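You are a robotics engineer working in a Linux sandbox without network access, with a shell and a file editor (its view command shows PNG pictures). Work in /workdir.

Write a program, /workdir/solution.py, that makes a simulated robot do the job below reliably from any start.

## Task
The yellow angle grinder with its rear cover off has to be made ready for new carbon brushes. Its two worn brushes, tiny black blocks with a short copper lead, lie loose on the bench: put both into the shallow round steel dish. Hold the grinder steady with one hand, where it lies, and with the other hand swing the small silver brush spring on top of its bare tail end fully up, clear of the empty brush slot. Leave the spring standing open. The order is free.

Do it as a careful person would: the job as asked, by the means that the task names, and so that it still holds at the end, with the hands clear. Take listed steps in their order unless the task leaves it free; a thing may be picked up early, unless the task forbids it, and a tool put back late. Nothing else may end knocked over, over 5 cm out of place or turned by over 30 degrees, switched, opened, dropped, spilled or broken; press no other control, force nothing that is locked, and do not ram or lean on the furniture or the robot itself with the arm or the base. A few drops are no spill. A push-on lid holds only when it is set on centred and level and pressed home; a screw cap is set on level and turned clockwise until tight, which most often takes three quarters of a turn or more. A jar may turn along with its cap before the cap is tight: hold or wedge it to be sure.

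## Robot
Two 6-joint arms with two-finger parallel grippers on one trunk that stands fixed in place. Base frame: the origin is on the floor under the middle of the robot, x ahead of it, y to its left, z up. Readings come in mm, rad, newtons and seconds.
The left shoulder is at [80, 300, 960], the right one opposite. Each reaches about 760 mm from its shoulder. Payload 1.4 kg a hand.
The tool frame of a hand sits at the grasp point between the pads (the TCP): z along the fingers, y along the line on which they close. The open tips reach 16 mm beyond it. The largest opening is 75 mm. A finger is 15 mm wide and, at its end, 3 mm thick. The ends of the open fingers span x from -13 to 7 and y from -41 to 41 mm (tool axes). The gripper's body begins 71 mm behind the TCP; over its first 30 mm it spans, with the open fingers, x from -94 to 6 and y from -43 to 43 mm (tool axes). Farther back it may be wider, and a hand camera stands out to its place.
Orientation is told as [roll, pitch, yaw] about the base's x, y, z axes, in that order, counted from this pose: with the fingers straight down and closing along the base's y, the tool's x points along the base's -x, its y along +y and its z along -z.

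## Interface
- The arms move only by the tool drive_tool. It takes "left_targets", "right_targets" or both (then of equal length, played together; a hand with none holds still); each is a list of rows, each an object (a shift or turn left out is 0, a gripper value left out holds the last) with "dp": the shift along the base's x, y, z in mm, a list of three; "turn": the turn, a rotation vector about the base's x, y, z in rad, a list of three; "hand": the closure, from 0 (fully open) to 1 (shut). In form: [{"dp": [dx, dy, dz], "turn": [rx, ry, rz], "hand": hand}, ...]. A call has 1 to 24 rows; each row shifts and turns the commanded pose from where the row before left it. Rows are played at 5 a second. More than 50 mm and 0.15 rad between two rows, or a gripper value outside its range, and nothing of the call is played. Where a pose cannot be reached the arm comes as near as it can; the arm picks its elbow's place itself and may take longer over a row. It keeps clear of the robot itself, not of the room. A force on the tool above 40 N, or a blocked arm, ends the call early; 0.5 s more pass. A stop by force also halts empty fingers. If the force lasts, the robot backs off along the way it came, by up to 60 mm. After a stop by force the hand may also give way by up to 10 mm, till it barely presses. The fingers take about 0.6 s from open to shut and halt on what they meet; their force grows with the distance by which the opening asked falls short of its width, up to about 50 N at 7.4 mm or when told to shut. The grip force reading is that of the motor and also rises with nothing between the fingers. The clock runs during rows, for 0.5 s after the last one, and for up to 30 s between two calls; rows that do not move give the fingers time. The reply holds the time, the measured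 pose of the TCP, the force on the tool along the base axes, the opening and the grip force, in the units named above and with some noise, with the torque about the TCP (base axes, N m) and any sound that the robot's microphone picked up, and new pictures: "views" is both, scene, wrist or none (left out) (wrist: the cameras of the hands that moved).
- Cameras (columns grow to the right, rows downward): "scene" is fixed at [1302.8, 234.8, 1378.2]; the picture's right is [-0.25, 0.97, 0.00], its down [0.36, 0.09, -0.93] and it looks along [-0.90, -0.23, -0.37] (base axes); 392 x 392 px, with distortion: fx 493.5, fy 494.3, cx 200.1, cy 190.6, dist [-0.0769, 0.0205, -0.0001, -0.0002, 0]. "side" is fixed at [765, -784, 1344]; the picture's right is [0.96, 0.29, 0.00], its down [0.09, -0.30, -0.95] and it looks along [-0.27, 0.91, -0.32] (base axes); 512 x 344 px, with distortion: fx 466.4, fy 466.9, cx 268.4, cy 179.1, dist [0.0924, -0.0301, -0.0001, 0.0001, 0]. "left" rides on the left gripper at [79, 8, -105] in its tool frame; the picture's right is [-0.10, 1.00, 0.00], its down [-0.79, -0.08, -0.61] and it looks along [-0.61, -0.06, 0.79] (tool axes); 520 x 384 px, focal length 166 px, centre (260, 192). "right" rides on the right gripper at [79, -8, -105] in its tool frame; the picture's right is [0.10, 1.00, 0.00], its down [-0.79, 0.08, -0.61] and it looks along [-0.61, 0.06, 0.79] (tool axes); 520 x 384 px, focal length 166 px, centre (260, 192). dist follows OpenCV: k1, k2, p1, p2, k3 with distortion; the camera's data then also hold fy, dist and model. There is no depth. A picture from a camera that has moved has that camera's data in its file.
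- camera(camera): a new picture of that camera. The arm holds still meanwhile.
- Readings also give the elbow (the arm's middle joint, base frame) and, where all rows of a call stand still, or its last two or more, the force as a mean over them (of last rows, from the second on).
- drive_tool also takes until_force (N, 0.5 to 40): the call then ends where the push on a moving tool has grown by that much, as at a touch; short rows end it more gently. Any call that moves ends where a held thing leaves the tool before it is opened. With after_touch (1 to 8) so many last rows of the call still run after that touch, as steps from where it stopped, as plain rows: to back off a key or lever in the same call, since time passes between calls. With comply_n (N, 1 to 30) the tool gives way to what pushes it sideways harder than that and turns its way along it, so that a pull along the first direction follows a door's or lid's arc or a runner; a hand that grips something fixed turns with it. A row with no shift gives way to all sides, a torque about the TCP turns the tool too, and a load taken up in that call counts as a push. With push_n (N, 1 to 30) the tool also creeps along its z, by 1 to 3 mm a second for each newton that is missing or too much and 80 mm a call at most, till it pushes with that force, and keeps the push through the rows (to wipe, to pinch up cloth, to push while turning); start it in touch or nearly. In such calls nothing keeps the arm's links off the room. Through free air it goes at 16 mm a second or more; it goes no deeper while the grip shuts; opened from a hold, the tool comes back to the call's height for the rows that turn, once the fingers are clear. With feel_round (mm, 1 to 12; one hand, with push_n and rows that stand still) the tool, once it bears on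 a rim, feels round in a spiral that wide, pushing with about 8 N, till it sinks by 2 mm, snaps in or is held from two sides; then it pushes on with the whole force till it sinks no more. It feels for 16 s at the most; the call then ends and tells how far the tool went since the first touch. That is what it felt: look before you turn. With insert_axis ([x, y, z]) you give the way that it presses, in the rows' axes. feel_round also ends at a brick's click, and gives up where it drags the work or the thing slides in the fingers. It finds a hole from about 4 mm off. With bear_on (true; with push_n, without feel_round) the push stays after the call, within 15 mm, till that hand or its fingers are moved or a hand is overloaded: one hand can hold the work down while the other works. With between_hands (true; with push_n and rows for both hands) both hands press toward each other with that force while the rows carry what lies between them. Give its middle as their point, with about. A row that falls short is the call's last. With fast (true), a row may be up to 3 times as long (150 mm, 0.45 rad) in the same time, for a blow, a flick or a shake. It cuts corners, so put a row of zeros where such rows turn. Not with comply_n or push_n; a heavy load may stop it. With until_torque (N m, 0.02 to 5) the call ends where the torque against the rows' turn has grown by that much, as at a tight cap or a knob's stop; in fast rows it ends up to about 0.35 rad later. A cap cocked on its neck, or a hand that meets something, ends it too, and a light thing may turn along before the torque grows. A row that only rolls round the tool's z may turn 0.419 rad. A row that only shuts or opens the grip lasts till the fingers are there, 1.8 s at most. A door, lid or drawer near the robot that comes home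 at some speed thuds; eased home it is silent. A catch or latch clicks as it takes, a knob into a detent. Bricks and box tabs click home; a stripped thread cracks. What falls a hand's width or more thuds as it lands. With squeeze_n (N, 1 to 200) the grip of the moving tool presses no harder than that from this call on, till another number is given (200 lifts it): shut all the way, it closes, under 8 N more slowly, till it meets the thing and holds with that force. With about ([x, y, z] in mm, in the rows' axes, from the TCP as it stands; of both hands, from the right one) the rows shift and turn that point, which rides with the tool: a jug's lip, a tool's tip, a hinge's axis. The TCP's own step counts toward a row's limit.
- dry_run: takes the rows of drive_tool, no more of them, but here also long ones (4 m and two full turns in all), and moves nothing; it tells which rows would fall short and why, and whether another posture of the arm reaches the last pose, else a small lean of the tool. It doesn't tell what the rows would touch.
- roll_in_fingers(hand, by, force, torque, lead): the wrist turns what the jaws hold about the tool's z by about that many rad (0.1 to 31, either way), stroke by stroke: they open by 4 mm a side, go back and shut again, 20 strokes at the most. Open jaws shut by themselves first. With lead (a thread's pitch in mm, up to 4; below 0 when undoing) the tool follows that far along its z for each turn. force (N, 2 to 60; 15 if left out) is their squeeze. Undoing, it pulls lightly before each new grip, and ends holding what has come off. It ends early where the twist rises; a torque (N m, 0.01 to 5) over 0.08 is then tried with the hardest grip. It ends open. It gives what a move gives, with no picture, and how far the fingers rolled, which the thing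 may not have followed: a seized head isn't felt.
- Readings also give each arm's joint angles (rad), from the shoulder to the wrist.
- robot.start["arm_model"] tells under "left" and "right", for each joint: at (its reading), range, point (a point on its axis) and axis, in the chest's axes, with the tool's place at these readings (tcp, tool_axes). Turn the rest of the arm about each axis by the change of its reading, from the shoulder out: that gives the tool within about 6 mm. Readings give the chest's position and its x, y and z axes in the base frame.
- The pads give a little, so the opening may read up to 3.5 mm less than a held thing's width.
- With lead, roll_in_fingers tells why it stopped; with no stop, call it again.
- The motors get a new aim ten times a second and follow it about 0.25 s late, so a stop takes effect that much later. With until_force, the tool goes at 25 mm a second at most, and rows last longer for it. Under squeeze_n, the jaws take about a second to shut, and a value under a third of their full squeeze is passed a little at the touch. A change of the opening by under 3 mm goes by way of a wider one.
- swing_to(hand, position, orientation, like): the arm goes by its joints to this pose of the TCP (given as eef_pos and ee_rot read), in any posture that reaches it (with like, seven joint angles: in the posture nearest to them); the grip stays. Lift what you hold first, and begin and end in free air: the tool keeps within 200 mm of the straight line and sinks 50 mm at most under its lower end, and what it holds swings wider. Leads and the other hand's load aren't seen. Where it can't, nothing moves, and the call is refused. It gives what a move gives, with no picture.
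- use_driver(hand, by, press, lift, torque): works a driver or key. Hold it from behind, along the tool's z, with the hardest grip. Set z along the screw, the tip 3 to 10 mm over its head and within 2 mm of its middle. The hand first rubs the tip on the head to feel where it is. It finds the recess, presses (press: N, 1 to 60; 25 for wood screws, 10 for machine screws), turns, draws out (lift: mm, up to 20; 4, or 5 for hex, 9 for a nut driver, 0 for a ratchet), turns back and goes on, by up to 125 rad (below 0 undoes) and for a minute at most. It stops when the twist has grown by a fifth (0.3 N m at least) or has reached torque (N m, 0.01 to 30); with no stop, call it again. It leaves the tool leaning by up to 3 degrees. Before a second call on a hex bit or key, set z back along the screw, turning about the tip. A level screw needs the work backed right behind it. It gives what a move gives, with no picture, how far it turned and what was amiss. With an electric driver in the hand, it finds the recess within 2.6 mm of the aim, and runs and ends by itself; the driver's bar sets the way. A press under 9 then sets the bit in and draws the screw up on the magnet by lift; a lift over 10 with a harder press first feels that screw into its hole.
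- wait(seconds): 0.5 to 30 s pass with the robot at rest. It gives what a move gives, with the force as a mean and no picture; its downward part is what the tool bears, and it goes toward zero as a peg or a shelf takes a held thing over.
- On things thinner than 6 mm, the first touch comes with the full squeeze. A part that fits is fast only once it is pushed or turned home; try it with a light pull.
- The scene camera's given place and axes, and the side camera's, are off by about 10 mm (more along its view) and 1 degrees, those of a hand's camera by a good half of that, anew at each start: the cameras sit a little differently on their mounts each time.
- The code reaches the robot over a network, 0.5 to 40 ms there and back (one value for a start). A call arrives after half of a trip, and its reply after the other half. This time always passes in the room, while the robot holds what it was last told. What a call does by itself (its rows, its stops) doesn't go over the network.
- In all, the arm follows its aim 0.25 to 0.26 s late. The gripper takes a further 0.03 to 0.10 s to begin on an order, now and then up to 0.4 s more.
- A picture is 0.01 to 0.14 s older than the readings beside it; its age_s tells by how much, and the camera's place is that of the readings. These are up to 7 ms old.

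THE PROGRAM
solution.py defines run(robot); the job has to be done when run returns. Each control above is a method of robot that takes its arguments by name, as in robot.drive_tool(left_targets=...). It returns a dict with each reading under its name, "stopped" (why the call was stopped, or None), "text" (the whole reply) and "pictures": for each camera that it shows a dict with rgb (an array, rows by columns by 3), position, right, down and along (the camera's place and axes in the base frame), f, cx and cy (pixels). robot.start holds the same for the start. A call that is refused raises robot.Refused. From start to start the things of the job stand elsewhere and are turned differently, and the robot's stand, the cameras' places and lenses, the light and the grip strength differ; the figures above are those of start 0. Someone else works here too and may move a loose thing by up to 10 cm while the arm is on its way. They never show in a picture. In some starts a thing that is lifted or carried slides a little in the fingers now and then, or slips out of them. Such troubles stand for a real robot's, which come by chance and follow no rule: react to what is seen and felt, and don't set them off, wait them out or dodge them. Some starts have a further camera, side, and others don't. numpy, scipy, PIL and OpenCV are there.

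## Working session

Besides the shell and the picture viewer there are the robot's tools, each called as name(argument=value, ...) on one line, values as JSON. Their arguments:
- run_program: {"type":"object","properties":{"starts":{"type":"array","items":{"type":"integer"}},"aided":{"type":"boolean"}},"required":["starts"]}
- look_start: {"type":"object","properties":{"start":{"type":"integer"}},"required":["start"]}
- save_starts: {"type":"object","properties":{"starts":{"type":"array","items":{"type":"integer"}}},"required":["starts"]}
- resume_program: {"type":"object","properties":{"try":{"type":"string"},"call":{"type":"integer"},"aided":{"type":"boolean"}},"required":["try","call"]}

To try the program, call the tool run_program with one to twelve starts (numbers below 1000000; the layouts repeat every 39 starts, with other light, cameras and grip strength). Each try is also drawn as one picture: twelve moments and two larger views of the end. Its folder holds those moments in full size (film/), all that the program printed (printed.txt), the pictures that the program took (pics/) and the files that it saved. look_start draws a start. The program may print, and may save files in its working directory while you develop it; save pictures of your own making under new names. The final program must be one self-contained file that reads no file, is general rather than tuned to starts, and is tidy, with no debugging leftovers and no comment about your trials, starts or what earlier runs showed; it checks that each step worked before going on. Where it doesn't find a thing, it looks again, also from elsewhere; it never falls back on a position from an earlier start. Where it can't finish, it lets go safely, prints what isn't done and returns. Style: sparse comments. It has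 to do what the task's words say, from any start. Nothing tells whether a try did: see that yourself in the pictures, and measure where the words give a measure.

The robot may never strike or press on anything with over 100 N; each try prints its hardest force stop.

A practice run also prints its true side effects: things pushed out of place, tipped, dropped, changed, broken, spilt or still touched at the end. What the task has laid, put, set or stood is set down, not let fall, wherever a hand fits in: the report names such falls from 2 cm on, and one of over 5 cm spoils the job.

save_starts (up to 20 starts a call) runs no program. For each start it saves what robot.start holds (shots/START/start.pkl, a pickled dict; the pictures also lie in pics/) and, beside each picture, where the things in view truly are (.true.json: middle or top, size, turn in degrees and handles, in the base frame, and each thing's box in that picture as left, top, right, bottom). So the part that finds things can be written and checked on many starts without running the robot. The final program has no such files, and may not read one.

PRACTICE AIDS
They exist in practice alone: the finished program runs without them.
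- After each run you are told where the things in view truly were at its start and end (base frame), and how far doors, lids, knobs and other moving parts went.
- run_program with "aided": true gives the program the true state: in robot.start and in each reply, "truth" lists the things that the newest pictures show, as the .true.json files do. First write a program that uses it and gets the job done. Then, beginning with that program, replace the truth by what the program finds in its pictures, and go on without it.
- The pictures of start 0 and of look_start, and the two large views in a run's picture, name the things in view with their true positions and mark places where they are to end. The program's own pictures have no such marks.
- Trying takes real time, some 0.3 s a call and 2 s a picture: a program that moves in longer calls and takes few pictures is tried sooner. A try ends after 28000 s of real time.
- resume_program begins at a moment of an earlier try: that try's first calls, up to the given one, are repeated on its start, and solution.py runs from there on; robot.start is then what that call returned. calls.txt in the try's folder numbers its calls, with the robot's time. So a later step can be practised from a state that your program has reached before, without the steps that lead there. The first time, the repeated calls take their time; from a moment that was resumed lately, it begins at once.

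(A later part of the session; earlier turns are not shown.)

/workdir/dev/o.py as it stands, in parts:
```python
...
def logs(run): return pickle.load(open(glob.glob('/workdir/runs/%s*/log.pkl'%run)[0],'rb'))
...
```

run_program(starts=[313,315,317,318,322,324,325])

```text
start 313: the program ran to its end; ended at 445 s after 270 calls; force stops 0; side effects: none; picture: runs/066_start313/film.png
truly, at the start (base frame, mm): worn carbon brush middle [660.0, -75.0, 927.0], turned 63.0 degrees; steel parts dish middle [665.0, 30.0, 941.0], turned -90.0 degrees; used carbon brush middle [650.0, -126.0, 927.0], turned -90.0 degrees; angle grinder middle [531.0, 132.0, 959.0], turned 0.0 degrees; solder spool middle [509.0, 392.0, 938.0], turned -90.0 degrees; rear cover middle [530.0, -291.0, 950.0], turned 1.0 degrees; worn grinding disc middle [530.0, 248.0, 938.0], turned -90.0 degrees; disc guard middle [540.0, 219.0, 940.0], turned to -0.0 degrees (shut -40.0, open 40.0); spindle lock button middle [520.0, 207.0, 1002.0], slid to -0.0 (shut 0.0, open 4.0); cover screw middle [519.0, -458.0, 923.0], turned -140.0 degrees; cross-head screwdriver middle [519.0, -113.0, 928.0], turned -66.0 degrees; tape lock slider middle [599.0, 384.0, 937.0], slid to 0.0 (shut 0.0, open 6.0); tape hook middle [603.0, 398.0, 937.0], slid to -0.0 (shut 0.0, open 48.0); grinder switch middle [565.0, 121.0, 963.0], slid to -0.0 (shut 0.0, open 12.0); grinder cord middle [629.0, -381.0, 929.0]; tape measure middle [635.0, 381.0, 937.0], turned -87.0 degrees
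truly, at the end (base frame, mm): worn carbon brush middle [676.0, 1.0, 939.0], turned 77.0 degrees; steel parts dish middle [665.0, 30.0, 941.0], turned -90.0 degrees; used carbon brush middle [660.0, 43.0, 941.0], turned -79.0 degrees; angle grinder middle [531.0, 132.0, 959.0], turned 1.0 degrees; spindle lock button middle [520.0, 207.0, 1002.0], slid to -0.0 (shut 0.0, open 4.0); guard clamp lever middle [509.0, 271.0, 955.0], turned to -0.0 degrees (shut 0.0, open 70.0); rear cover middle [530.0, -290.0, 950.0], turned 2.0 degrees; worn grinding disc middle [530.0, 248.0, 938.0], turned -89.0 degrees; solder spool middle [509.0, 392.0, 938.0], turned -90.0 degrees; disc guard middle [540.0, 219.0, 940.0], turned to -0.0 degrees (shut -40.0, open 40.0); cross-head screwdriver middle [519.0, -112.0, 928.0], turned -67.0 degrees; tape lock slider middle [599.0, 384.0, 937.0], slid to 0.0 (shut 0.0, open 6.0); cover screw middle [519.0, -458.0, 923.0], turned -140.0 degrees; tape hook middle [603.0, 398.0, 937.0], slid to -0.0 (shut 0.0, open 48.0); grinder switch middle [566.0, 121.0, 963.0], slid to -0.0 (shut 0.0, open 12.0); tape measure middle [635.0, 381.0, 937.0], turned -87.0 degrees
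truly, parts that move: disc guard turns from -40 (shut) to 40 (open) degrees: -0 at the start, -0 to -0 on the way, -0 at the end; spindle lock button slides from 0 (shut) to 4 (open) mm: -0 at the start, -0 to -0 on the way, -0 at the end; tape lock slider slides from 0 (shut) to 6 (open) mm: 0 at the start, 0 to 0 on the way, 0 at the end; tape hook slides from 0 (shut) to 48 (open) mm: -0 at the start, -0 to -0 on the way, -0 at the end; grinder switch slides from 0 (shut) to 12 (open) mm: -0 at the start, -0 to -0 on the way, -0 at the end; guard clamp lever turns from 0 (shut) to 70 (open) degrees: -0 at the start, -0 to -0 on the way, -0 at the end; brush box flap turns from 0 (shut) to 130 (open) degrees: -0 at the start, -0 to -0 on the way, -0 at the end; spare switch rocker turns from -10 (shut) to 10 (open) degrees: -10 at the start, -10 to -10 on the way, -10 at the end
drags 0 leads 2 pinches 2 shut 6.3 3.9 releases 2 hold 55.9 pushes 29 18 watch 8 27 81 79

start 315: the program ran to its end; ended at 396 s after 234 calls; force stops 0; side effects: none; picture: runs/066_start315/film.png
truly, at the start (base frame, mm): worn carbon brush middle [578.0, -139.0, 927.0], turned 78.0 degrees; steel parts dish middle [573.0, 33.0, 941.0], turned -172.0 degrees; used carbon brush middle [550.0, -126.0, 927.0], turned -90.0 degrees; angle grinder middle [431.0, 132.0, 959.0], turned 0.0 degrees; guard clamp lever middle [409.0, 271.0, 955.0], turned to -0.0 degrees (shut 0.0, open 70.0); spindle lock button middle [420.0, 207.0, 1002.0], slid to -0.0 (shut 0.0, open 4.0); solder spool middle [409.0, 392.0, 938.0], turned -90.0 degrees; worn grinding disc middle [430.0, 248.0, 938.0], turned -90.0 degrees; disc guard middle [440.0, 219.0, 940.0], turned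 to -0.0 degrees (shut -40.0, open 40.0); grinder switch middle [465.0, 121.0, 963.0], slid to -0.0 (shut 0.0, open 12.0); tape measure middle [535.0, 381.0, 937.0], turned -87.0 degrees; rear cover middle [430.0, -291.0, 950.0], turned 1.0 degrees; soldering gun middle [487.0, 607.0, 936.0], turned -103.0 degrees; blue lead middle [590.0, 266.0, 921.0], turned -76.0 degrees; spare switch middle [595.0, 340.0, 927.0], turned -80.0 degrees; side handle middle [364.0, 610.0, 941.0], turned 172.0 degrees
truly, at the end (base frame, mm): worn carbon brush middle [585.0, 75.0, 941.0], turned -52.0 degrees; steel parts dish middle [573.0, 33.0, 941.0], turned -172.0 degrees; used carbon brush middle [574.0, 35.0, 941.0], turned -102.0 degrees; angle grinder middle [431.0, 132.0, 959.0], turned 1.0 degrees; spindle lock button middle [420.0, 207.0, 1002.0], slid to -0.0 (shut 0.0, open 4.0); guard clamp lever middle [409.0, 271.0, 955.0], turned to -0.0 degrees (shut 0.0, open 70.0); rear cover middle [430.0, -291.0, 950.0], turned 1.0 degrees; worn grinding disc middle [430.0, 247.0, 938.0], turned -89.0 degrees; disc guard middle [440.0, 219.0, 940.0], turned to -0.0 degrees (shut -40.0, open 40.0); solder spool middle [409.0, 392.0, 938.0], turned -90.0 degrees; tape lock slider middle [499.0, 384.0, 937.0], slid to 0.0 (shut 0.0, open 6.0); tape hook middle [503.0, 398.0, 937.0], slid to -0.0 (shut 0.0, open 48.0); tape measure middle [535.0, 381.0, 937.0], turned -87.0 degrees; grinder cord middle [529.0, -381.0, 929.0]; grinder switch middle [466.0, 121.0, 963.0], slid to -0.0 (shut 0.0, open 12.0); cross-head screwdriver middle [419.0, -113.0, 928.0], turned -66.0 degrees
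truly, parts that move: guard clamp lever turns from 0 (shut) to 70 (open) degrees: -0 at the start, -0 to -0 on the way, -0 at the end; spindle lock button slides from 0 (shut) to 4 (open) mm: -0 at the start, -0 to -0 on the way, -0 at the end; disc guard turns from -40 (shut) to 40 (open) degrees: -0 at the start, -0 to -0 on the way, -0 at the end; grinder switch slides from 0 (shut) to 12 (open) mm: -0 at the start, -0 to -0 on the way, -0 at the end; brush box flap turns from 0 (shut) to 130 (open) degrees: -0 at the start, -0 to -0 on the way, -0 at the end; spare switch rocker turns from -10 (shut) to 10 (open) degrees: -10 at the start, -10 to -10 on the way, -10 at the end; tape lock slider slides from 0 (shut) to 6 (open) mm: 0 at the start, 0 to 0 on the way, 0 at the end; upper brush spring turns from 0 (shut) to 80 (open) degrees: 0 at the start, 0 to 80 on the way, 80 at the end
drags 0 leads 2 pinches 2 shut 5.2 4.4 releases 2 hold 56.4 pushes 15 watch 6 80 79

start 317: the program ran to its end; ended at 376 s after 228 calls; force stops 0; side effects: none; picture: runs/066_start317/film.png
truly, at the start (base frame, mm): worn carbon brush middle [603.0, -135.0, 927.0], turned 107.0 degrees; steel parts dish middle [672.0, -3.0, 941.0], turned 89.0 degrees; used carbon brush middle [650.0, -126.0, 927.0], turned -90.0 degrees; angle grinder middle [531.0, 132.0, 959.0], turned 0.0 degrees; solder spool middle [509.0, 392.0, 938.0], turned -90.0 degrees; rear cover middle [530.0, -291.0, 950.0], turned 1.0 degrees; worn grinding disc middle [530.0, 248.0, 938.0], turned -90.0 degrees; disc guard middle [540.0, 219.0, 940.0], turned to -0.0 degrees (shut -40.0, open 40.0); spindle lock button middle [520.0, 207.0, 1002.0], slid to -0.0 (shut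 0.0, open 4.0); cover screw middle [519.0, -458.0, 923.0], turned -140.0 degrees; cross-head screwdriver middle [519.0, -113.0, 928.0], turned -66.0 degrees; tape lock slider middle [599.0, 384.0, 937.0], slid to 0.0 (shut 0.0, open 6.0); grinder switch middle [565.0, 121.0, 963.0], slid to -0.0 (shut 0.0, open 12.0); grinder cord middle [629.0, -381.0, 929.0]; tape measure middle [635.0, 381.0, 937.0], turned -87.0 degrees; side handle middle [464.0, 610.0, 941.0], turned 172.0 degrees
truly, at the end (base frame, mm): worn carbon brush middle [686.0, -38.0, 939.0], turned -152.0 degrees; steel parts dish middle [672.0, -3.0, 941.0], turned 89.0 degrees; used carbon brush middle [683.0, 5.0, 937.0], turned 18.0 degrees; angle grinder middle [531.0, 132.0, 959.0], turned 0.0 degrees; spindle lock button middle [520.0, 207.0, 1002.0], slid to -0.0 (shut 0.0, open 4.0); guard clamp lever middle [509.0, 271.0, 955.0], turned to -0.0 degrees (shut 0.0, open 70.0); rear cover middle [530.0, -291.0, 950.0], turned 1.0 degrees; worn grinding disc middle [530.0, 248.0, 938.0], turned -90.0 degrees; solder spool middle [509.0, 392.0, 938.0], turned -90.0 degrees; disc guard middle [540.0, 218.0, 940.0], turned to 0.0 degrees (shut -40.0, open 40.0); cross-head screwdriver middle [519.0, -113.0, 928.0], turned -66.0 degrees; tape lock slider middle [599.0, 384.0, 937.0], slid to 0.0 (shut 0.0, open 6.0); cover screw middle [519.0, -458.0, 923.0], turned -140.0 degrees; tape hook middle [603.0, 398.0, 937.0], slid to -0.0 (shut 0.0, open 48.0); grinder switch middle [565.0, 121.0, 963.0], slid to -0.0 (shut 0.0, open 12.0); grinder cord middle [629.0, -381.0, 929.0]
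truly, parts that move: disc guard turns from -40 (shut) to 40 (open) degrees: -0 at the start, -0 to -0 on the way, 0 at the end; spindle lock button slides from 0 (shut) to 4 (open) mm: -0 at the start, -0 to -0 on the way, -0 at the end; tape lock slider slides from 0 (shut) to 6 (open) mm: 0 at the start, 0 to 0 on the way, 0 at the end; grinder switch slides from 0 (shut) to 12 (open) mm: -0 at the start, -0 to -0 on the way, -0 at the end; guard clamp lever turns from 0 (shut) to 70 (open) degrees: -0 at the start, -0 to -0 on the way, -0 at the end; tape hook slides from 0 (shut) to 48 (open) mm: -0 at the start, -0 to -0 on the way, -0 at the end; brush box flap turns from 0 (shut) to 130 (open) degrees: -0 at the start, -0 to -0 on the way, -0 at the end; spare switch rocker turns from -10 (shut) to 10 (open) degrees: -10 at the start, -10 to -10 on the way, -10 at the end
drags 0 leads 2 pinches 2 shut 5.9 4.3 releases 2 hold 55.1 pushes 16 watch 7 79 79

start 318: the program ran to its end; ended at 421 s after 240 calls; force stops 0; side effects: none; picture: runs/066_start318/film.png
truly, at the start (base frame, mm): worn carbon brush middle [657.0, -236.0, 927.0], turned -79.0 degrees; steel parts dish middle [674.0, -2.0, 941.0], turned -94.0 degrees; used carbon brush middle [650.0, -176.0, 927.0], turned -90.0 degrees; angle grinder middle [531.0, 82.0, 959.0], turned 0.0 degrees; solder spool middle [509.0, 342.0, 938.0], turned -90.0 degrees; rear cover middle [530.0, -341.0, 950.0], turned 1.0 degrees; worn grinding disc middle [530.0, 198.0, 938.0], turned -90.0 degrees; cross-head screwdriver middle [519.0, -163.0, 928.0], turned -66.0 degrees; disc guard middle [540.0, 169.0, 940.0], turned to -0.0 degrees (shut -40.0, open 40.0); spindle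 lock button middle [520.0, 157.0, 1002.0], slid to -0.0 (shut 0.0, open 4.0); cover screw middle [519.0, -508.0, 923.0], turned -140.0 degrees; side handle middle [464.0, 560.0, 941.0], turned 172.0 degrees; soldering gun middle [587.0, 557.0, 936.0], turned -103.0 degrees; tape measure middle [635.0, 331.0, 937.0], turned -87.0 degrees; grinder cord middle [629.0, -431.0, 929.0]; grinder switch middle [565.0, 71.0, 963.0], slid to -0.0 (shut 0.0, open 12.0)
truly, at the end (base frame, mm): worn carbon brush middle [694.0, -14.0, 937.0], turned -17.0 degrees; steel parts dish middle [674.0, -2.0, 941.0], turned -94.0 degrees; used carbon brush middle [669.0, 7.0, 941.0], turned -68.0 degrees; angle grinder middle [531.0, 82.0, 959.0], turned 1.0 degrees; rear cover middle [530.0, -340.0, 950.0], turned 1.0 degrees; guard clamp lever middle [509.0, 221.0, 955.0], turned to -0.0 degrees (shut 0.0, open 70.0); solder spool middle [509.0, 342.0, 938.0], turned -90.0 degrees; spindle lock button middle [520.0, 157.0, 1002.0], slid to -0.0 (shut 0.0, open 4.0); cross-head screwdriver middle [519.0, -162.0, 928.0], turned -67.0 degrees; worn grinding disc middle [530.0, 197.0, 938.0], turned -90.0 degrees; disc guard middle [540.0, 169.0, 940.0], turned to -0.0 degrees (shut -40.0, open 40.0); tape lock slider middle [599.0, 334.0, 937.0], slid to 0.0 (shut 0.0, open 6.0); tape hook middle [603.0, 348.0, 937.0], slid to -0.0 (shut 0.0, open 48.0); tape measure middle [635.0, 331.0, 937.0], turned -87.0 degrees; soldering gun middle [587.0, 557.0, 936.0], turned -103.0 degrees; grinder cord middle [629.0, -430.0, 928.0]
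truly, parts that move: disc guard turns from -40 (shut) to 40 (open) degrees: -0 at the start, -0 to -0 on the way, -0 at the end; spindle lock button slides from 0 (shut) to 4 (open) mm: -0 at the start, -0 to -0 on the way, -0 at the end; grinder switch slides from 0 (shut) to 12 (open) mm: -0 at the start, -0 to -0 on the way, -0 at the end; guard clamp lever turns from 0 (shut) to 70 (open) degrees: -0 at the start, -0 to -0 on the way, -0 at the end; tape lock slider slides from 0 (shut) to 6 (open) mm: 0 at the start, 0 to 0 on the way, 0 at the end; tape hook slides from 0 (shut) to 48 (open) mm: -0 at the start, -0 to -0 on the way, -0 at the end; spare switch rocker turns from -10 (shut) to 10 (open) degrees: -10 at the start, -10 to -10 on the way, -10 at the end; brush box flap turns from 0 (shut) to 130 (open) degrees: -0 at the start, -0 to -0 on the way, -0 at the end
drags 0 leads 3 pinches 2 shut 6.0 4.2 releases 2 hold 54.5 pushes 18 watch 3 79 80

start 322: the program ran to its end; ended at 386 s after 240 calls; force stops 0; side effects: none; picture: runs/066_start322/film.png
truly, at the start (base frame, mm): worn carbon brush middle [546.0, -50.0, 927.0], turned -85.0 degrees; steel parts dish middle [534.0, 73.0, 941.0], turned 91.0 degrees; used carbon brush middle [500.0, -76.0, 927.0], turned -90.0 degrees; angle grinder middle [381.0, 182.0, 959.0], turned 0.0 degrees; spindle lock button middle [370.0, 257.0, 1002.0], slid to -0.0 (shut 0.0, open 4.0); guard clamp lever middle [359.0, 321.0, 955.0], turned to -0.0 degrees (shut 0.0, open 70.0); worn grinding disc middle [380.0, 298.0, 938.0], turned -90.0 degrees; disc guard middle [390.0, 269.0, 940.0], turned to -0.0 degrees (shut -40.0, open 40.0); grinder switch middle [415.0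, 171.0, 963.0], slid to -0.0 (shut 0.0, open 12.0); solder spool middle [359.0, 442.0, 938.0], turned -90.0 degrees; tape lock slider middle [449.0, 434.0, 937.0], slid to 0.0 (shut 0.0, open 6.0); tape hook middle [453.0, 448.0, 937.0], slid to -0.0 (shut 0.0, open 48.0); tape measure middle [485.0, 431.0, 937.0], turned -87.0 degrees; blue lead middle [540.0, 316.0, 921.0], turned -76.0 degrees; spare switch middle [545.0, 390.0, 927.0], turned -80.0 degrees; rear cover middle [380.0, -241.0, 950.0], turned 1.0 degrees
truly, at the end (base frame, mm): worn carbon brush middle [514.0, 61.0, 939.0], turned -49.0 degrees; steel parts dish middle [534.0, 73.0, 941.0], turned 91.0 degrees; used carbon brush middle [535.0, 82.0, 941.0], turned -87.0 degrees; angle grinder middle [381.0, 182.0, 959.0], turned 1.0 degrees; spindle lock button middle [370.0, 257.0, 1002.0], slid to -0.0 (shut 0.0, open 4.0); guard clamp lever middle [359.0, 321.0, 955.0], turned to -0.0 degrees (shut 0.0, open 70.0); disc guard middle [390.0, 269.0, 940.0], turned to -0.0 degrees (shut -40.0, open 40.0); worn grinding disc middle [380.0, 297.0, 938.0], turned -89.0 degrees; rear cover middle [380.0, -240.0, 950.0], turned 2.0 degrees; grinder cord middle [479.0, -330.0, 928.0]; grinder switch middle [416.0, 171.0, 963.0], slid to -0.0 (shut 0.0, open 12.0); blue lead middle [540.0, 316.0, 921.0], turned -76.0 degrees; tape lock slider middle [449.0, 434.0, 937.0], slid to 0.0 (shut 0.0, open 6.0); tape measure middle [485.0, 431.0, 937.0], turned -87.0 degrees; spare switch rocker middle [534.0, 388.0, 927.0], turned to -10.0 degrees (shut -10.0, open 10.0); cover screw middle [369.0, -408.0, 923.0], turned -140.0 degrees
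truly, parts that move: spindle lock button slides from 0 (shut) to 4 (open) mm: -0 at the start, -0 to -0 on the way, -0 at the end; guard clamp lever turns from 0 (shut) to 70 (open) degrees: -0 at the start, -0 to -0 on the way, -0 at the end; disc guard turns from -40 (shut) to 40 (open) degrees: -0 at the start, -0 to -0 on the way, -0 at the end; grinder switch slides from 0 (shut) to 12 (open) mm: -0 at the start, -0 to -0 on the way, -0 at the end; tape lock slider slides from 0 (shut) to 6 (open) mm: 0 at the start, 0 to 0 on the way, 0 at the end; tape hook slides from 0 (shut) to 48 (open) mm: -0 at the start, -0 to -0 on the way, -0 at the end; brush box flap turns from 0 (shut) to 130 (open) degrees: -0 at the start, -0 to -0 on the way, -0 at the end; upper brush spring turns from 0 (shut) to 80 (open) degrees: 0 at the start, 0 to 80 on the way, 80 at the end
drags 0 leads 2 pinches 2 shut 4.2 4.1 releases 2 hold 54.5 pushes 38 watch 6 79 81

start 324: the program ran to its end; ended at 469 s after 273 calls; force stops 0; side effects: grinder cord was pushed out of place; picture: runs/066_start324/film.png
truly, at the start (base frame, mm): worn carbon brush middle [530.0, -139.0, 929.0], turned 105.0 degrees; steel parts dish middle [541.0, 90.0, 941.0], turned 97.0 degrees; used carbon brush middle [500.0, -76.0, 927.0], turned -90.0 degrees; angle grinder middle [381.0, 182.0, 959.0], turned 0.0 degrees; spindle lock button middle [370.0, 257.0, 1002.0], slid to -0.0 (shut 0.0, open 4.0); guard clamp lever middle [359.0, 321.0, 955.0], turned to -0.0 degrees (shut 0.0, open 70.0); worn grinding disc middle [380.0, 298.0, 938.0], turned -90.0 degrees; disc guard middle [390.0, 269.0, 940.0], turned to -0.0 degrees (shut -40.0, open 40.0); grinder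 switch middle [415.0, 171.0, 963.0], slid to -0.0 (shut 0.0, open 12.0); solder spool middle [359.0, 442.0, 938.0], turned -90.0 degrees; tape hook middle [453.0, 448.0, 937.0], slid to -0.0 (shut 0.0, open 48.0); tape measure middle [485.0, 431.0, 937.0], turned -87.0 degrees; blue lead middle [540.0, 316.0, 921.0], turned -76.0 degrees; spare switch middle [545.0, 390.0, 927.0], turned -80.0 degrees; rear cover middle [380.0, -241.0, 950.0], turned 1.0 degrees; steel rod middle [503.0, -457.0, 923.0], turned -96.0 degrees
truly, at the end (base frame, mm): worn carbon brush middle [494.0, 157.0, 937.0], turned 16.0 degrees; steel parts dish middle [527.0, 127.0, 941.0], turned 103.0 degrees; used carbon brush middle [530.0, 133.0, 941.0], turned -85.0 degrees; angle grinder middle [381.0, 182.0, 959.0], turned 1.0 degrees; spindle lock button middle [370.0, 257.0, 1002.0], slid to -0.0 (shut 0.0, open 4.0); disc guard middle [390.0, 269.0, 940.0], turned to 0.0 degrees (shut -40.0, open 40.0); worn grinding disc middle [379.0, 297.0, 938.0], turned -89.0 degrees; rear cover middle [378.0, -237.0, 950.0], turned 0.0 degrees; grinder switch middle [416.0, 171.0, 963.0], slid to -0.0 (shut 0.0, open 12.0); grinder cord middle [458.0, -252.0, 930.0]; blue lead middle [540.0, 316.0, 921.0], turned -76.0 degrees; spare switch rocker middle [534.0, 388.0, 927.0], turned to -10.0 degrees (shut -10.0, open 10.0); tape measure middle [485.0, 431.0, 937.0], turned -87.0 degrees; spare switch middle [545.0, 390.0, 927.0], turned -80.0 degrees; tape hook middle [453.0, 448.0, 937.0], slid to -0.0 (shut 0.0, open 48.0); cover screw middle [369.0, -408.0, 923.0], turned -140.0 degrees
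truly, parts that move: spindle lock button slides from 0 (shut) to 4 (open) mm: -0 at the start, -0 to -0 on the way, -0 at the end; guard clamp lever turns from 0 (shut) to 70 (open) degrees: -0 at the start, -0 to -0 on the way, -0 at the end; disc guard turns from -40 (shut) to 40 (open) degrees: -0 at the start, -0 to -0 on the way, 0 at the end; grinder switch slides from 0 (shut) to 12 (open) mm: -0 at the start, -0 to -0 on the way, -0 at the end; tape hook slides from 0 (shut) to 48 (open) mm: -0 at the start, -0 to -0 on the way, -0 at the end; brush box flap turns from 0 (shut) to 130 (open) degrees: -0 at the start, -0 to -0 on the way, -0 at the end; upper brush spring turns from 0 (shut) to 80 (open) degrees: 0 at the start, 0 to 80 on the way, 80 at the end; spare switch rocker turns from -10 (shut) to 10 (open) degrees: -10 at the start, -10 to -10 on the way, -10 at the end
drags 0 leads 2 pinches 2 shut 5.1 6.6 releases 2 hold 54.8 pushes 25 watch 7 85 82 82

start 325: the program ran to its end; ended at 446 s after 255 calls; force stops 0; side effects: none; picture: runs/066_start325/film.png
truly, at the start (base frame, mm): worn carbon brush middle [709.0, -41.0, 927.0], turned 149.0 degrees; steel parts dish middle [715.0, 80.0, 941.0], turned -90.0 degrees; used carbon brush middle [700.0, -76.0, 927.0], turned -90.0 degrees; angle grinder middle [581.0, 182.0, 959.0], turned 0.0 degrees; guard clamp lever middle [559.0, 321.0, 955.0], turned to -0.0 degrees (shut 0.0, open 70.0); worn grinding disc middle [580.0, 298.0, 938.0], turned -90.0 degrees; disc guard middle [590.0, 269.0, 940.0], turned to -0.0 degrees (shut -40.0, open 40.0); rear cover middle [580.0, -241.0, 950.0], turned 1.0 degrees; cover screw middle [569.0, -408.0, 923.0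], turned -140.0 degrees; spindle lock button middle [570.0, 257.0, 1002.0], slid to -0.0 (shut 0.0, open 4.0); solder spool middle [559.0, 442.0, 938.0], turned -90.0 degrees; grinder switch middle [615.0, 171.0, 963.0], slid to -0.0 (shut 0.0, open 12.0); cross-head screwdriver middle [569.0, -63.0, 928.0], turned -66.0 degrees; grinder cord middle [679.0, -331.0, 929.0]; tape lock slider middle [649.0, 434.0, 937.0], slid to 0.0 (shut 0.0, open 6.0); tape hook middle [653.0, 448.0, 937.0], slid to -0.0 (shut 0.0, open 48.0)
truly, at the end (base frame, mm): worn carbon brush middle [660.0, 79.0, 938.0], turned 112.0 degrees; steel parts dish middle [715.0, 79.0, 941.0], turned -92.0 degrees; used carbon brush middle [709.0, 70.0, 937.0], turned -49.0 degrees; angle grinder middle [582.0, 182.0, 959.0], turned 1.0 degrees; spindle lock button middle [570.0, 257.0, 1002.0], slid to -0.0 (shut 0.0, open 4.0); guard clamp lever middle [558.0, 321.0, 955.0], turned to -0.0 degrees (shut 0.0, open 70.0); worn grinding disc middle [579.0, 298.0, 938.0], turned -89.0 degrees; rear cover middle [580.0, -240.0, 950.0], turned 3.0 degrees; disc guard middle [590.0, 269.0, 940.0], turned to -0.0 degrees (shut -40.0, open 40.0); cover screw middle [569.0, -408.0, 923.0], turned -140.0 degrees; solder spool middle [559.0, 442.0, 938.0], turned -90.0 degrees; grinder switch middle [616.0, 171.0, 963.0], slid to -0.0 (shut 0.0, open 12.0); grinder cord middle [680.0, -330.0, 928.0]; cross-head screwdriver middle [569.0, -62.0, 928.0], turned -67.0 degrees; tape lock slider middle [649.0, 434.0, 937.0], slid to 0.0 (shut 0.0, open 6.0); tape hook middle [653.0, 448.0, 937.0], slid to -0.0 (shut 0.0, open 48.0)
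truly, parts that move: guard clamp lever turns from 0 (shut) to 70 (open) degrees: -0 at the start, -0 to -0 on the way, -0 at the end; disc guard turns from -40 (shut) to 40 (open) degrees: -0 at the start, -0 to -0 on the way, -0 at the end; spindle lock button slides from 0 (shut) to 4 (open) mm: -0 at the start, -0 to -0 on the way, -0 at the end; grinder switch slides from 0 (shut) to 12 (open) mm: -0 at the start, -0 to -0 on the way, -0 at the end; tape lock slider slides from 0 (shut) to 6 (open) mm: 0 at the start, 0 to 0 on the way, 0 at the end; tape hook slides from 0 (shut) to 48 (open) mm: -0 at the start, -0 to -0 on the way, -0 at the end; brush box flap turns from 0 (shut) to 130 (open) degrees: -0 at the start, -0 to -0 on the way, -0 at the end; upper brush spring turns from 0 (shut) to 80 (open) degrees: 0 at the start, 0 to 80 on the way, 80 at the end
drags 0 leads 2 pinches 2 shut 6.1 3.5 releases 2 hold 57.5 pushes 16 16 watch 2 70 80 84
```

```bash
cd /workdir; cat runs/066_start324/dbg.txt; echo; cat runs/066_start325/dbg.txt; ls runs/066_start324 runs/066_start324/film; cat dev/o.py
```

```text
map 925.9572749604995 [522. 112. 969.] 0.7125492705043881 [366.9 135.2 979.4   0.1] 0.5037290570085488
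<map_room call 39>

lead 0.49 [490. -62. 938.] False left 3 dish  0.17 [0.51 bulk 0.01 copper 0.16 block 1.00] close 0.51 [-0.9 -1.   0.7] u [263.   0.   0.]
pinch cost 0.00 lean 0.74 tilt 0.13 open 15 bend 0.91 gap 15.5 [-1.6 -0.1 -3.8] others 0
sight [ 1.3 -0.4  0.7] 1.16 [ 2.4 -2.2  7.6] 1.02 [0.2 0.6 0.9] [-0.5  0.9 -0.3] shut 5.1 lifted 5.1
release cost 0.00 lean 0.83 tilt 0.24 bend 1.37 gap 25.4 [ 0.4 -1.6 30. ]
dish [0. 2. 0.] 0.59 down [ 0.7  0.7 -0.1] 5.1
dish [ 0. -2.  0.] 0.71 0.49 [  4.  -1. -16.] 0.02 [-49. -44. -24.] 
lead 0.31 [ 518. -114.  941.] False right 3 dish  0.18 [0.31 bulk 0.22 copper 0.29 block 0.95] [0.39 bulk 0.21 copper 0.33 block 0.94] close 0.32 [ 2.2  0.9 -2.3] u [300. 285.   0.]
pinch cost 0.01 lean 0.76 tilt -0.15 open 20 bend 1.46 gap 24.3 [ 1.4  0.2 -1.3] others 699
sight [-0.7  0.6  1. ] 1.74 [-0.1  0.2  0.5] 1.85 [-1.2  0.2 -0.1] [-0.3  0.6  0.6] shut 6.6 lifted 6.6
release cost 0.17 lean 0.83 tilt -0.43 bend 0.95 gap 20.1 [-13.8  28.2  30. ]
dish [-12.  36.  -6.] 0.55 dish [-4.  2.  6.] 0.71 release cost 0.18 lean 0.82 tilt 0.73 bend 1.06 gap 15.5 [-20.4  25.   30. ]
dish [ 2.  0. -6.] 0.52 down [-0.3  0.1  0.7] 4.0
dish [0. 0. 0.] 0.78 0.48 [-26.  24. -28.] 0.48 [  5.   0. -19.] <stow_brushes call 147>
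watch [ 2.5 -2.6 -1.2  0. ] 0.81 7 0.47
body [-2.4  3.5  2.3  0. ] 0.59
above 0.29 [-1.2 -0.6  0.   0. ] hold [2.8 0.6 0.5] [ 1.1  0.9 -0.4] 54.8 15.9
<held call 183>
push 0.30 0.20 1.0 57.0 sight [-1.9 -2.7  0.   0. ] 0.87 level 1.5 end 7.7,-9.4,1.9 after 25
watch [-0.8  3.9 -1.   0. ] 0.88 85 0.60
watch [ 0.1 -0.3  0.   0. ] 0.66 82 0.48
body [-1.   1.6  0.9 -0. ] 0.59
watch [-0.1 -1.8 -1.8  0. ] 0.91 82 0.62
<open_spring call 271>
<withdraw call 273>

map 920.4547249363595 [716.   82.  961.5] 0.5700270648433118 [586.6 119.6 976.7  -0. ] 0.47329670799168605
<map_room call 42>

lead 0.38 [701. -79. 934.] False right 3 dish  0.19 [0.60 bulk 0.00 copper 0.15 block 1.00] close 0.60 [ 1.8  0.  -2.6] u [272.   0.   0.]
pinch cost 0.03 lean 0.77 tilt -0.69 open 14 bend 0.79 gap 17.0 [ 0.2 -0.3 -1.7] others 0
sight [0.1 1.  0.8] 1.24 [0.6 0.7 0.8] 1.37 [-0.7  0.5  0.1] [-0.2  0.4 -0.2] shut 6.1 lifted 6.1
release cost 2.66 lean 1.27 tilt -0.59 bend 0.59 gap 3.8 [-11.7  -5.9  45. ]
dish [-2.  0.  2.] 0.48 down [-1.2  1.1 -0.3] 6.1
dish [2. 0. 0.] 0.90 0.41 [ -4. -16. -26.] 0.06 [-64.  -7. -22.] 
lead 0.26 [708. -36. 934.] False right 3 dish  0.28 [0.46 bulk 0.02 copper 0.20 block 1.00] close 0.46 [ 0.6  1.8 -2.3] w [148.   0.   0.]
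pinch cost 0.03 lean 1.06 tilt -0.67 open 13 bend 0.83 gap 16.0 [ 0.6  0.1 -2. ] others 4
sight [-0.8  0.3 -0. ] 1.42 [-0.7 -0.  -1. ] 1.39 [-0.7  1.2  0.5] [-0.  -0.5 -0.8] shut 3.5 lifted 3.5
release cost 2.89 lean 1.04 tilt -0.84 bend 0.59 gap 5.5 [-34.6  -9.4  45.7]
dish [ 2. -2.  2.] 0.83 down [-0.5 -0.3 -0.6] 3.1
dish [2. 0. 0.] 0.89 0.43 [-51.   8. -24.] 0.39 [ -5. -16. -26.] <stow_brushes call 129>
watch [ 3.3 -0.3 -2.6  0. ] 0.90 2 0.62
body [-0.   3.3  0.4  0.1] 0.54
above 0.25 [ 0.9 -1.2  0.   0. ] hold [-1.1  1.3 -2.9] [-0.9  0.3  1. ] 57.5 17.3
<held call 166>
push 0.20 0.80 1.0 49.0 sight [-0.7  0.1  0.   0. ] 0.86 level 2.8 end 7.6,-7.8,3.8 after 16
watch [-0.1  1.5  0.1  0. ] 0.90 70 0.51
push 0.20 0.80 1.0 49.0 sight [ 0.5 -1.3  0.   0. ] 0.85 level 2.2 end 8.4,-9.5,1.4 after 16
watch [ 0.   1.4 -0.2  0. ] 0.94 80 0.55
watch [ 0.1  0.2 -0.4  0. ] 0.93 84 0.43
<open_spring call 253>
<withdraw call 255>
runs/066_start324:
calls.txt
dbg.txt
end.pkl
film
film.png
held.pkl
log.pkl
map_room.pkl
pics
printed.txt
solution.py
stow_brushes.pkl

runs/066_start324/film:
00_0s.png
01_25s.png
02_46s.png
03_86s.png
04_113s.png
05_140s.png
06_178s.png
07_210s.png
08_264s.png
09_328s.png
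10_385s.png
11_469s.png
import sys,glob,pickle,time,json
src='\n\n'.join(open(f).read() for f in sorted(glob.glob('/workdir/src/*.py')))+open('/workdir/dev/hooks.py').read()
exec(compile(src,'sol','exec'))
load=lambda run,name='end':_load(glob.glob('/workdir/runs/%s*/%s.pkl'%(run,name))[0])
def logs(run): return pickle.load(open(glob.glob('/workdir/runs/%s*/log.pkl'%run)[0],'rb'))
def crop(v,c,half=150,n=700,gamma=.7):
    z=unit(c-v.position);x=unit(np.cross(z,UP));y=np.cross(z,x);t=np.linspace(-half,half,n)
    im=cv2.remap(v.rgb,v.project(c+t[None,:,None]*x+t[:,None,None]*y).astype(np.float32),None,cv2.INTER_CUBIC)[:,:,::-1]
    def pr(Q):
        d=Q-v.position;d=d/(d@z)[:,None]*np.linalg.norm(c-v.position);return (np.c_[d@x,d@y]+half)/(2*half)*n
    return (255*(im/255)**gamma).astype(np.uint8),pr
def sheet(ims,w,name='m1.png'):
    ims=ims+[ims[0]*0]*(-len(ims)%w);cv2.imwrite('/workdir/dev/'+name,np.vstack([np.hstack(ims[k:k+w]) for k in range(0,len(ims),w)]))
def truths(s):
    T={}
    for f in glob.glob('/workdir/shots/%d/pics/*.true.json'%(s%39)):
        d=json.load(open(f));d=d if isinstance(d,list) else d.get('things',d)
        for t in d: T[t['name']]=t
    return T
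resume=_resume
```

View /workdir/runs/066_start324/film.png

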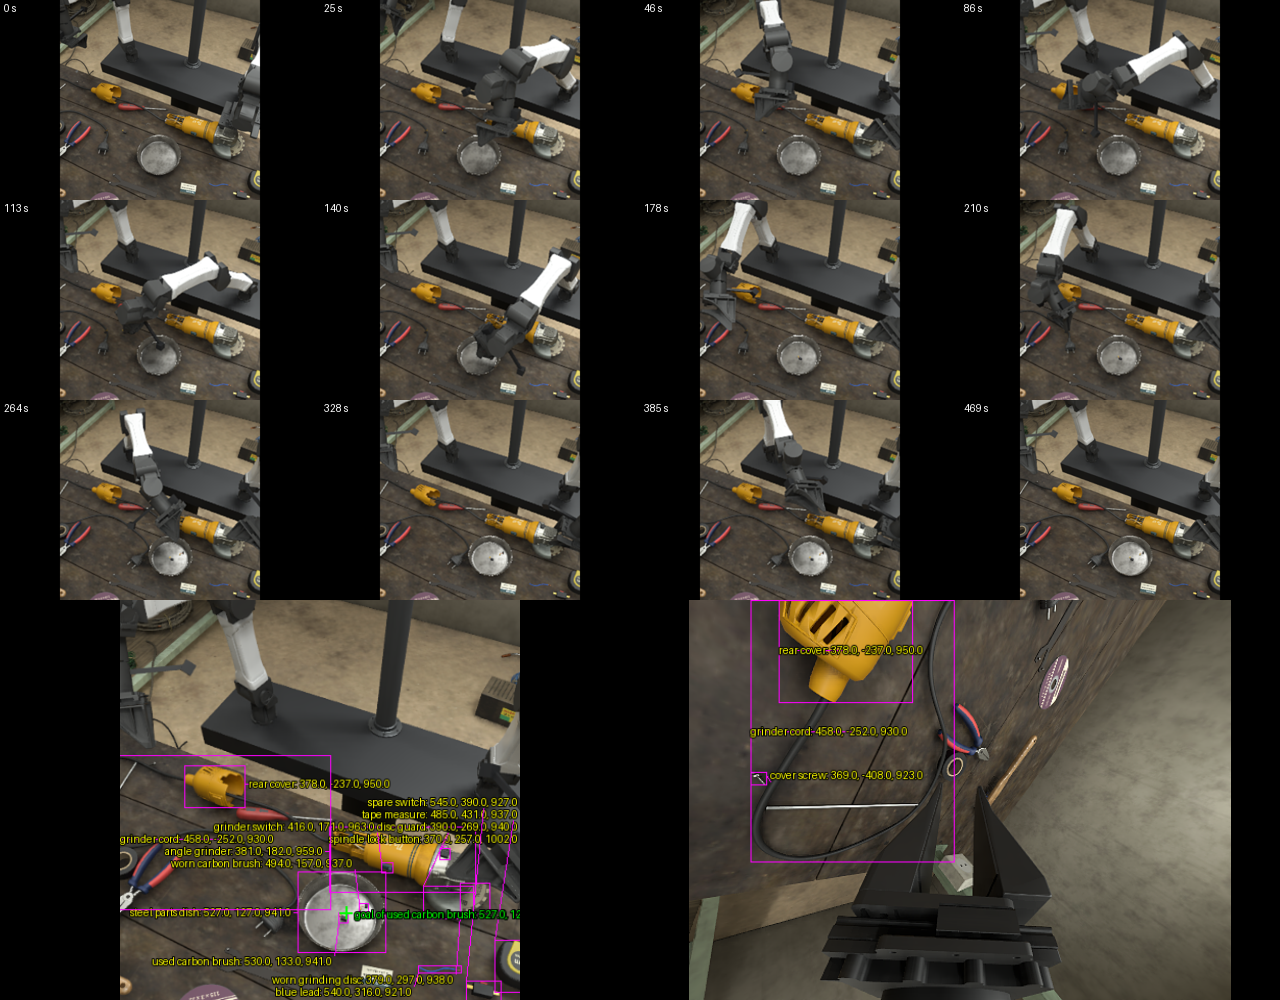

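```bash
cd /workdir; ls runs/066_start324/pics | grep png | tr '\n' ' '; sed -n 95,135p runs/066_start324/calls.txt | cut -c1-160; cat dev/t114.py
```

```text
000_left.png 000_right.png 000_scene.png 000_side.png 006_left.png 008_left.png 011_left.png 013_left.png 016_left.png 018_left.png 021_left.png 023_left.png 026_left.png 028_right.png 031_right.png 033_right.png 035_right.png 038_right.png 040_right.png 043_right.png 045_right.png 048_right.png 054_left.png 059_left.png 064_left.png 069_left.png 074_left.png 085_left.png 096_left.png 100_left.png 105_left.png 109_right.png 113_right.png 118_right.png 123_right.png 127_right.png 132_right.png 135_right.png 145_right.png 148_right.png 151_right.png 157_right.png 159_right.png 168_right.png 170_right.png 176_right.png 180_right.png 185_right.png 189_right.png 199_left.png 203_left.png 208_left.png 212_left.png 219_right.png 257_right.png 261_right.png 266_right.png 276_right.png 280_right.png 284_right.png 287_right.png 293_right.png 297_right.png 302_right.png 306_right.png 310_right.png 95 183.4 s drive_tool
96 183.4 s camera
97 184.9 s drive_tool
98 186.5 s drive_tool
99 187.6 s drive_tool
100 187.7 s camera
101 188.8 s drive_tool
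102 191.0 s drive_tool
103 192.3 s drive_tool
104 192.3 s camera
105 197.6 s drive_tool
106 198.8 s drive_tool
107 200.1 s drive_tool
108 200.1 s camera
109 202.8 s drive_tool
110 204.9 s drive_tool
111 205.0 s camera
112 207.1 s drive_tool
113 209.6 s drive_tool
114 211.3 s drive_tool
115 214.1 s drive_tool
116 218.0 s drive_tool
117 220.8 s drive_tool
118 222.2 s drive_tool
119 222.2 s camera
120 224.4 s drive_tool
121 225.7 s drive_tool
122 225.7 s camera
123 226.7 s drive_tool
124 229.6 s drive_tool
125 229.6 s camera
126 231.0 s drive_tool
127 236.4 s drive_tool
128 237.3 s drive_tool
129 239.1 s drive_tool
130 239.1 s camera
131 243.8 s drive_tool
132 243.8 s camera
133 246.1 s drive_tool
134 247.7 s drive_tool
135 248.6 s drive_tool
from o import *
rig,keep,_=load(sys.argv[1]);V,place,l,c=keep[int(sys.argv[2])]
ims=[crop(v,c,40,380)[0] for v in V]
for v in V:
    w=copy.copy(v) if 0 else object.__new__(View);w.__dict__.update(v.__dict__);w.rgb=np.dstack([(v.contrast['brass'].clip(0,1)*255).astype(np.uint8)]*3);ims.append(crop(w,c,40,380,1)[0])
sheet(ims,len(V))
print(find_brushes(V,Area(place-30,place+30,.5),rig.room.bench,3),place)
```

```bash
cd /workdir/dev; cat > t120.py <<'E'
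import cv2,numpy as np,sys
d='/workdir/runs/066_start324/pics/'
ims=[cv2.imread(d+n+'_right.png') for n in ('113','118','123','127','132','135')]
ims=[(255*(i/255)**.7).astype(np.uint8) for i in ims]
cv2.imwrite('m1.png',np.vstack([np.hstack(ims[:3]),np.hstack(ims[3:])]))
E
python t120.py; cp m1.png m2.png; python t114.py 066_start324 1
```

```text
[(np.float32(0.44623688), array([ 517.5, -111.2,  937. ])), (np.float32(0.104693115), array([535. , -96.2, 941.5])), (np.float32(0.043200474), array([ 505. , -137.2,  928. ]))] [ 517.5 -113.8  941.5]
```

View /workdir/dev/m2.png

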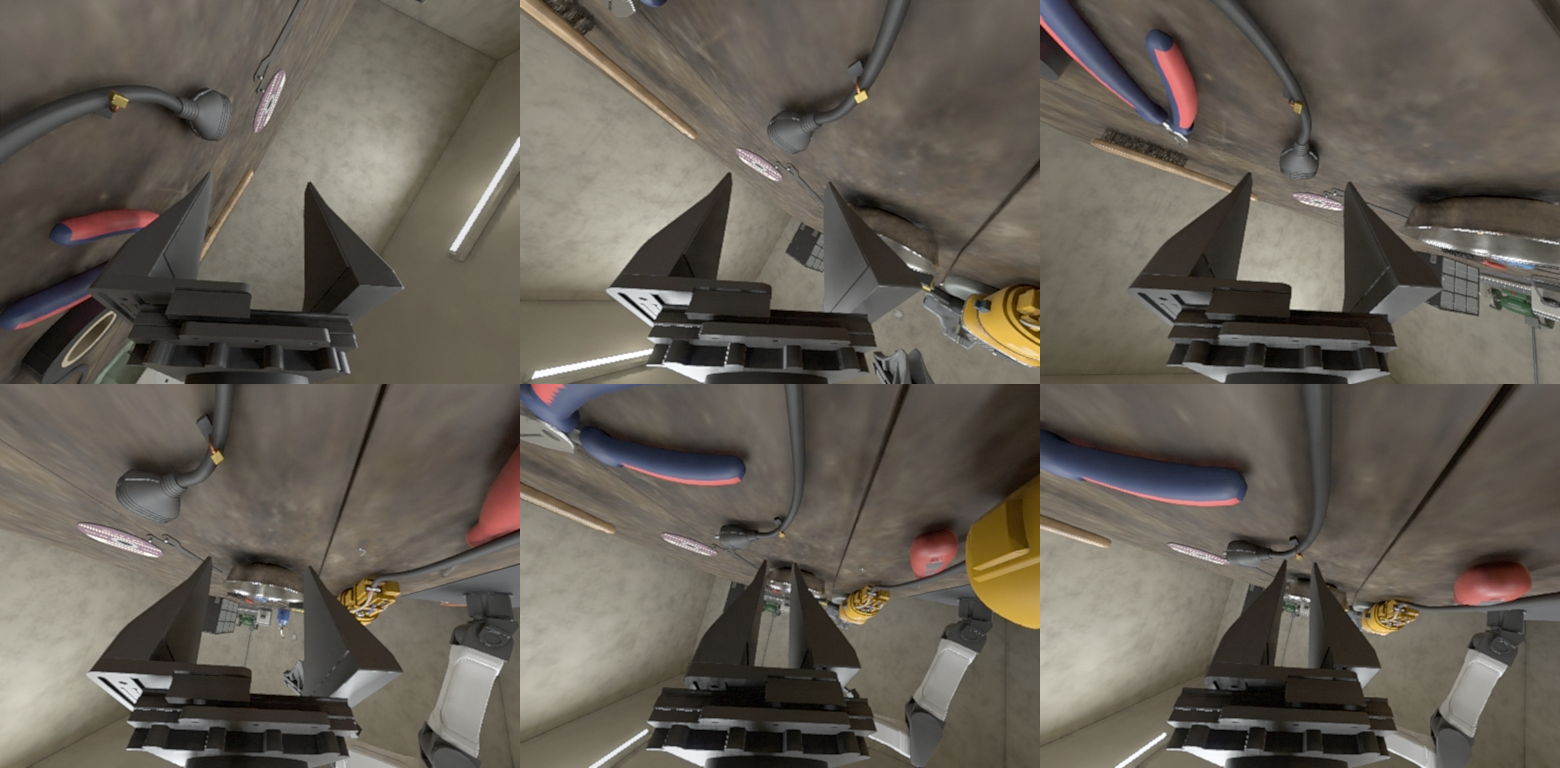

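View /workdir/dev/m1.png

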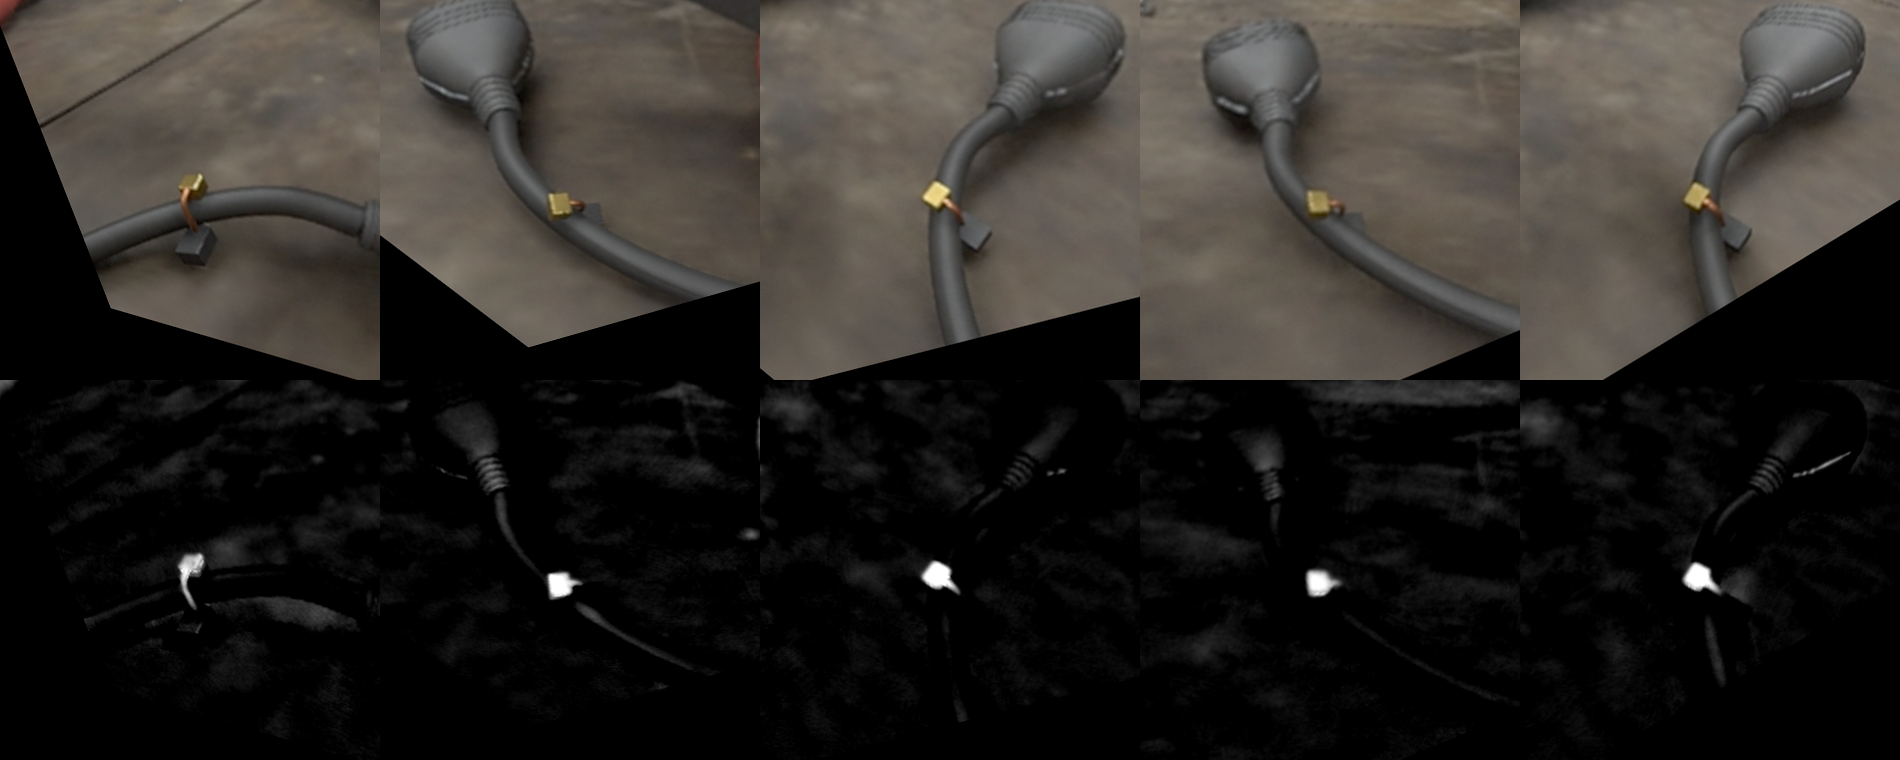

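```bash
cd /workdir/dev; cat > t121.py <<'E'
from o import *
log,calls=logs('066_start324')
for k in range(108,140):
    r=log[k];print(k,calls[k][0],round(r['time_s'],1),r['right_eef_pos'],r['right_gripper_width'],r['right_finger_force'],r['right_force'],r.get('sound',''))
d='/workdir/runs/066_start324/pics/'
ims=[cv2.imread(d+n+'_right.png') for n in ('135','145','148','151','157','159')]
ims=[(255*(i/255)**.7).astype(np.uint8) for i in ims]
cv2.imwrite('m1.png',np.vstack([np.hstack(ims[:3]),np.hstack(ims[3:])]))
E
python t121.py
```

```text
Traceback (most recent call last):
  File "/workdir/dev/t121.py", line 4, in <module>
    r=log[k];print(k,calls[k][0],round(r['time_s'],1),r['right_eef_pos'],r['right_gripper_width'],r['right_finger_force'],r['right_force'],r.get('sound',''))
                                       ~^^^^^^^^^^
KeyError: 'time_s'
```

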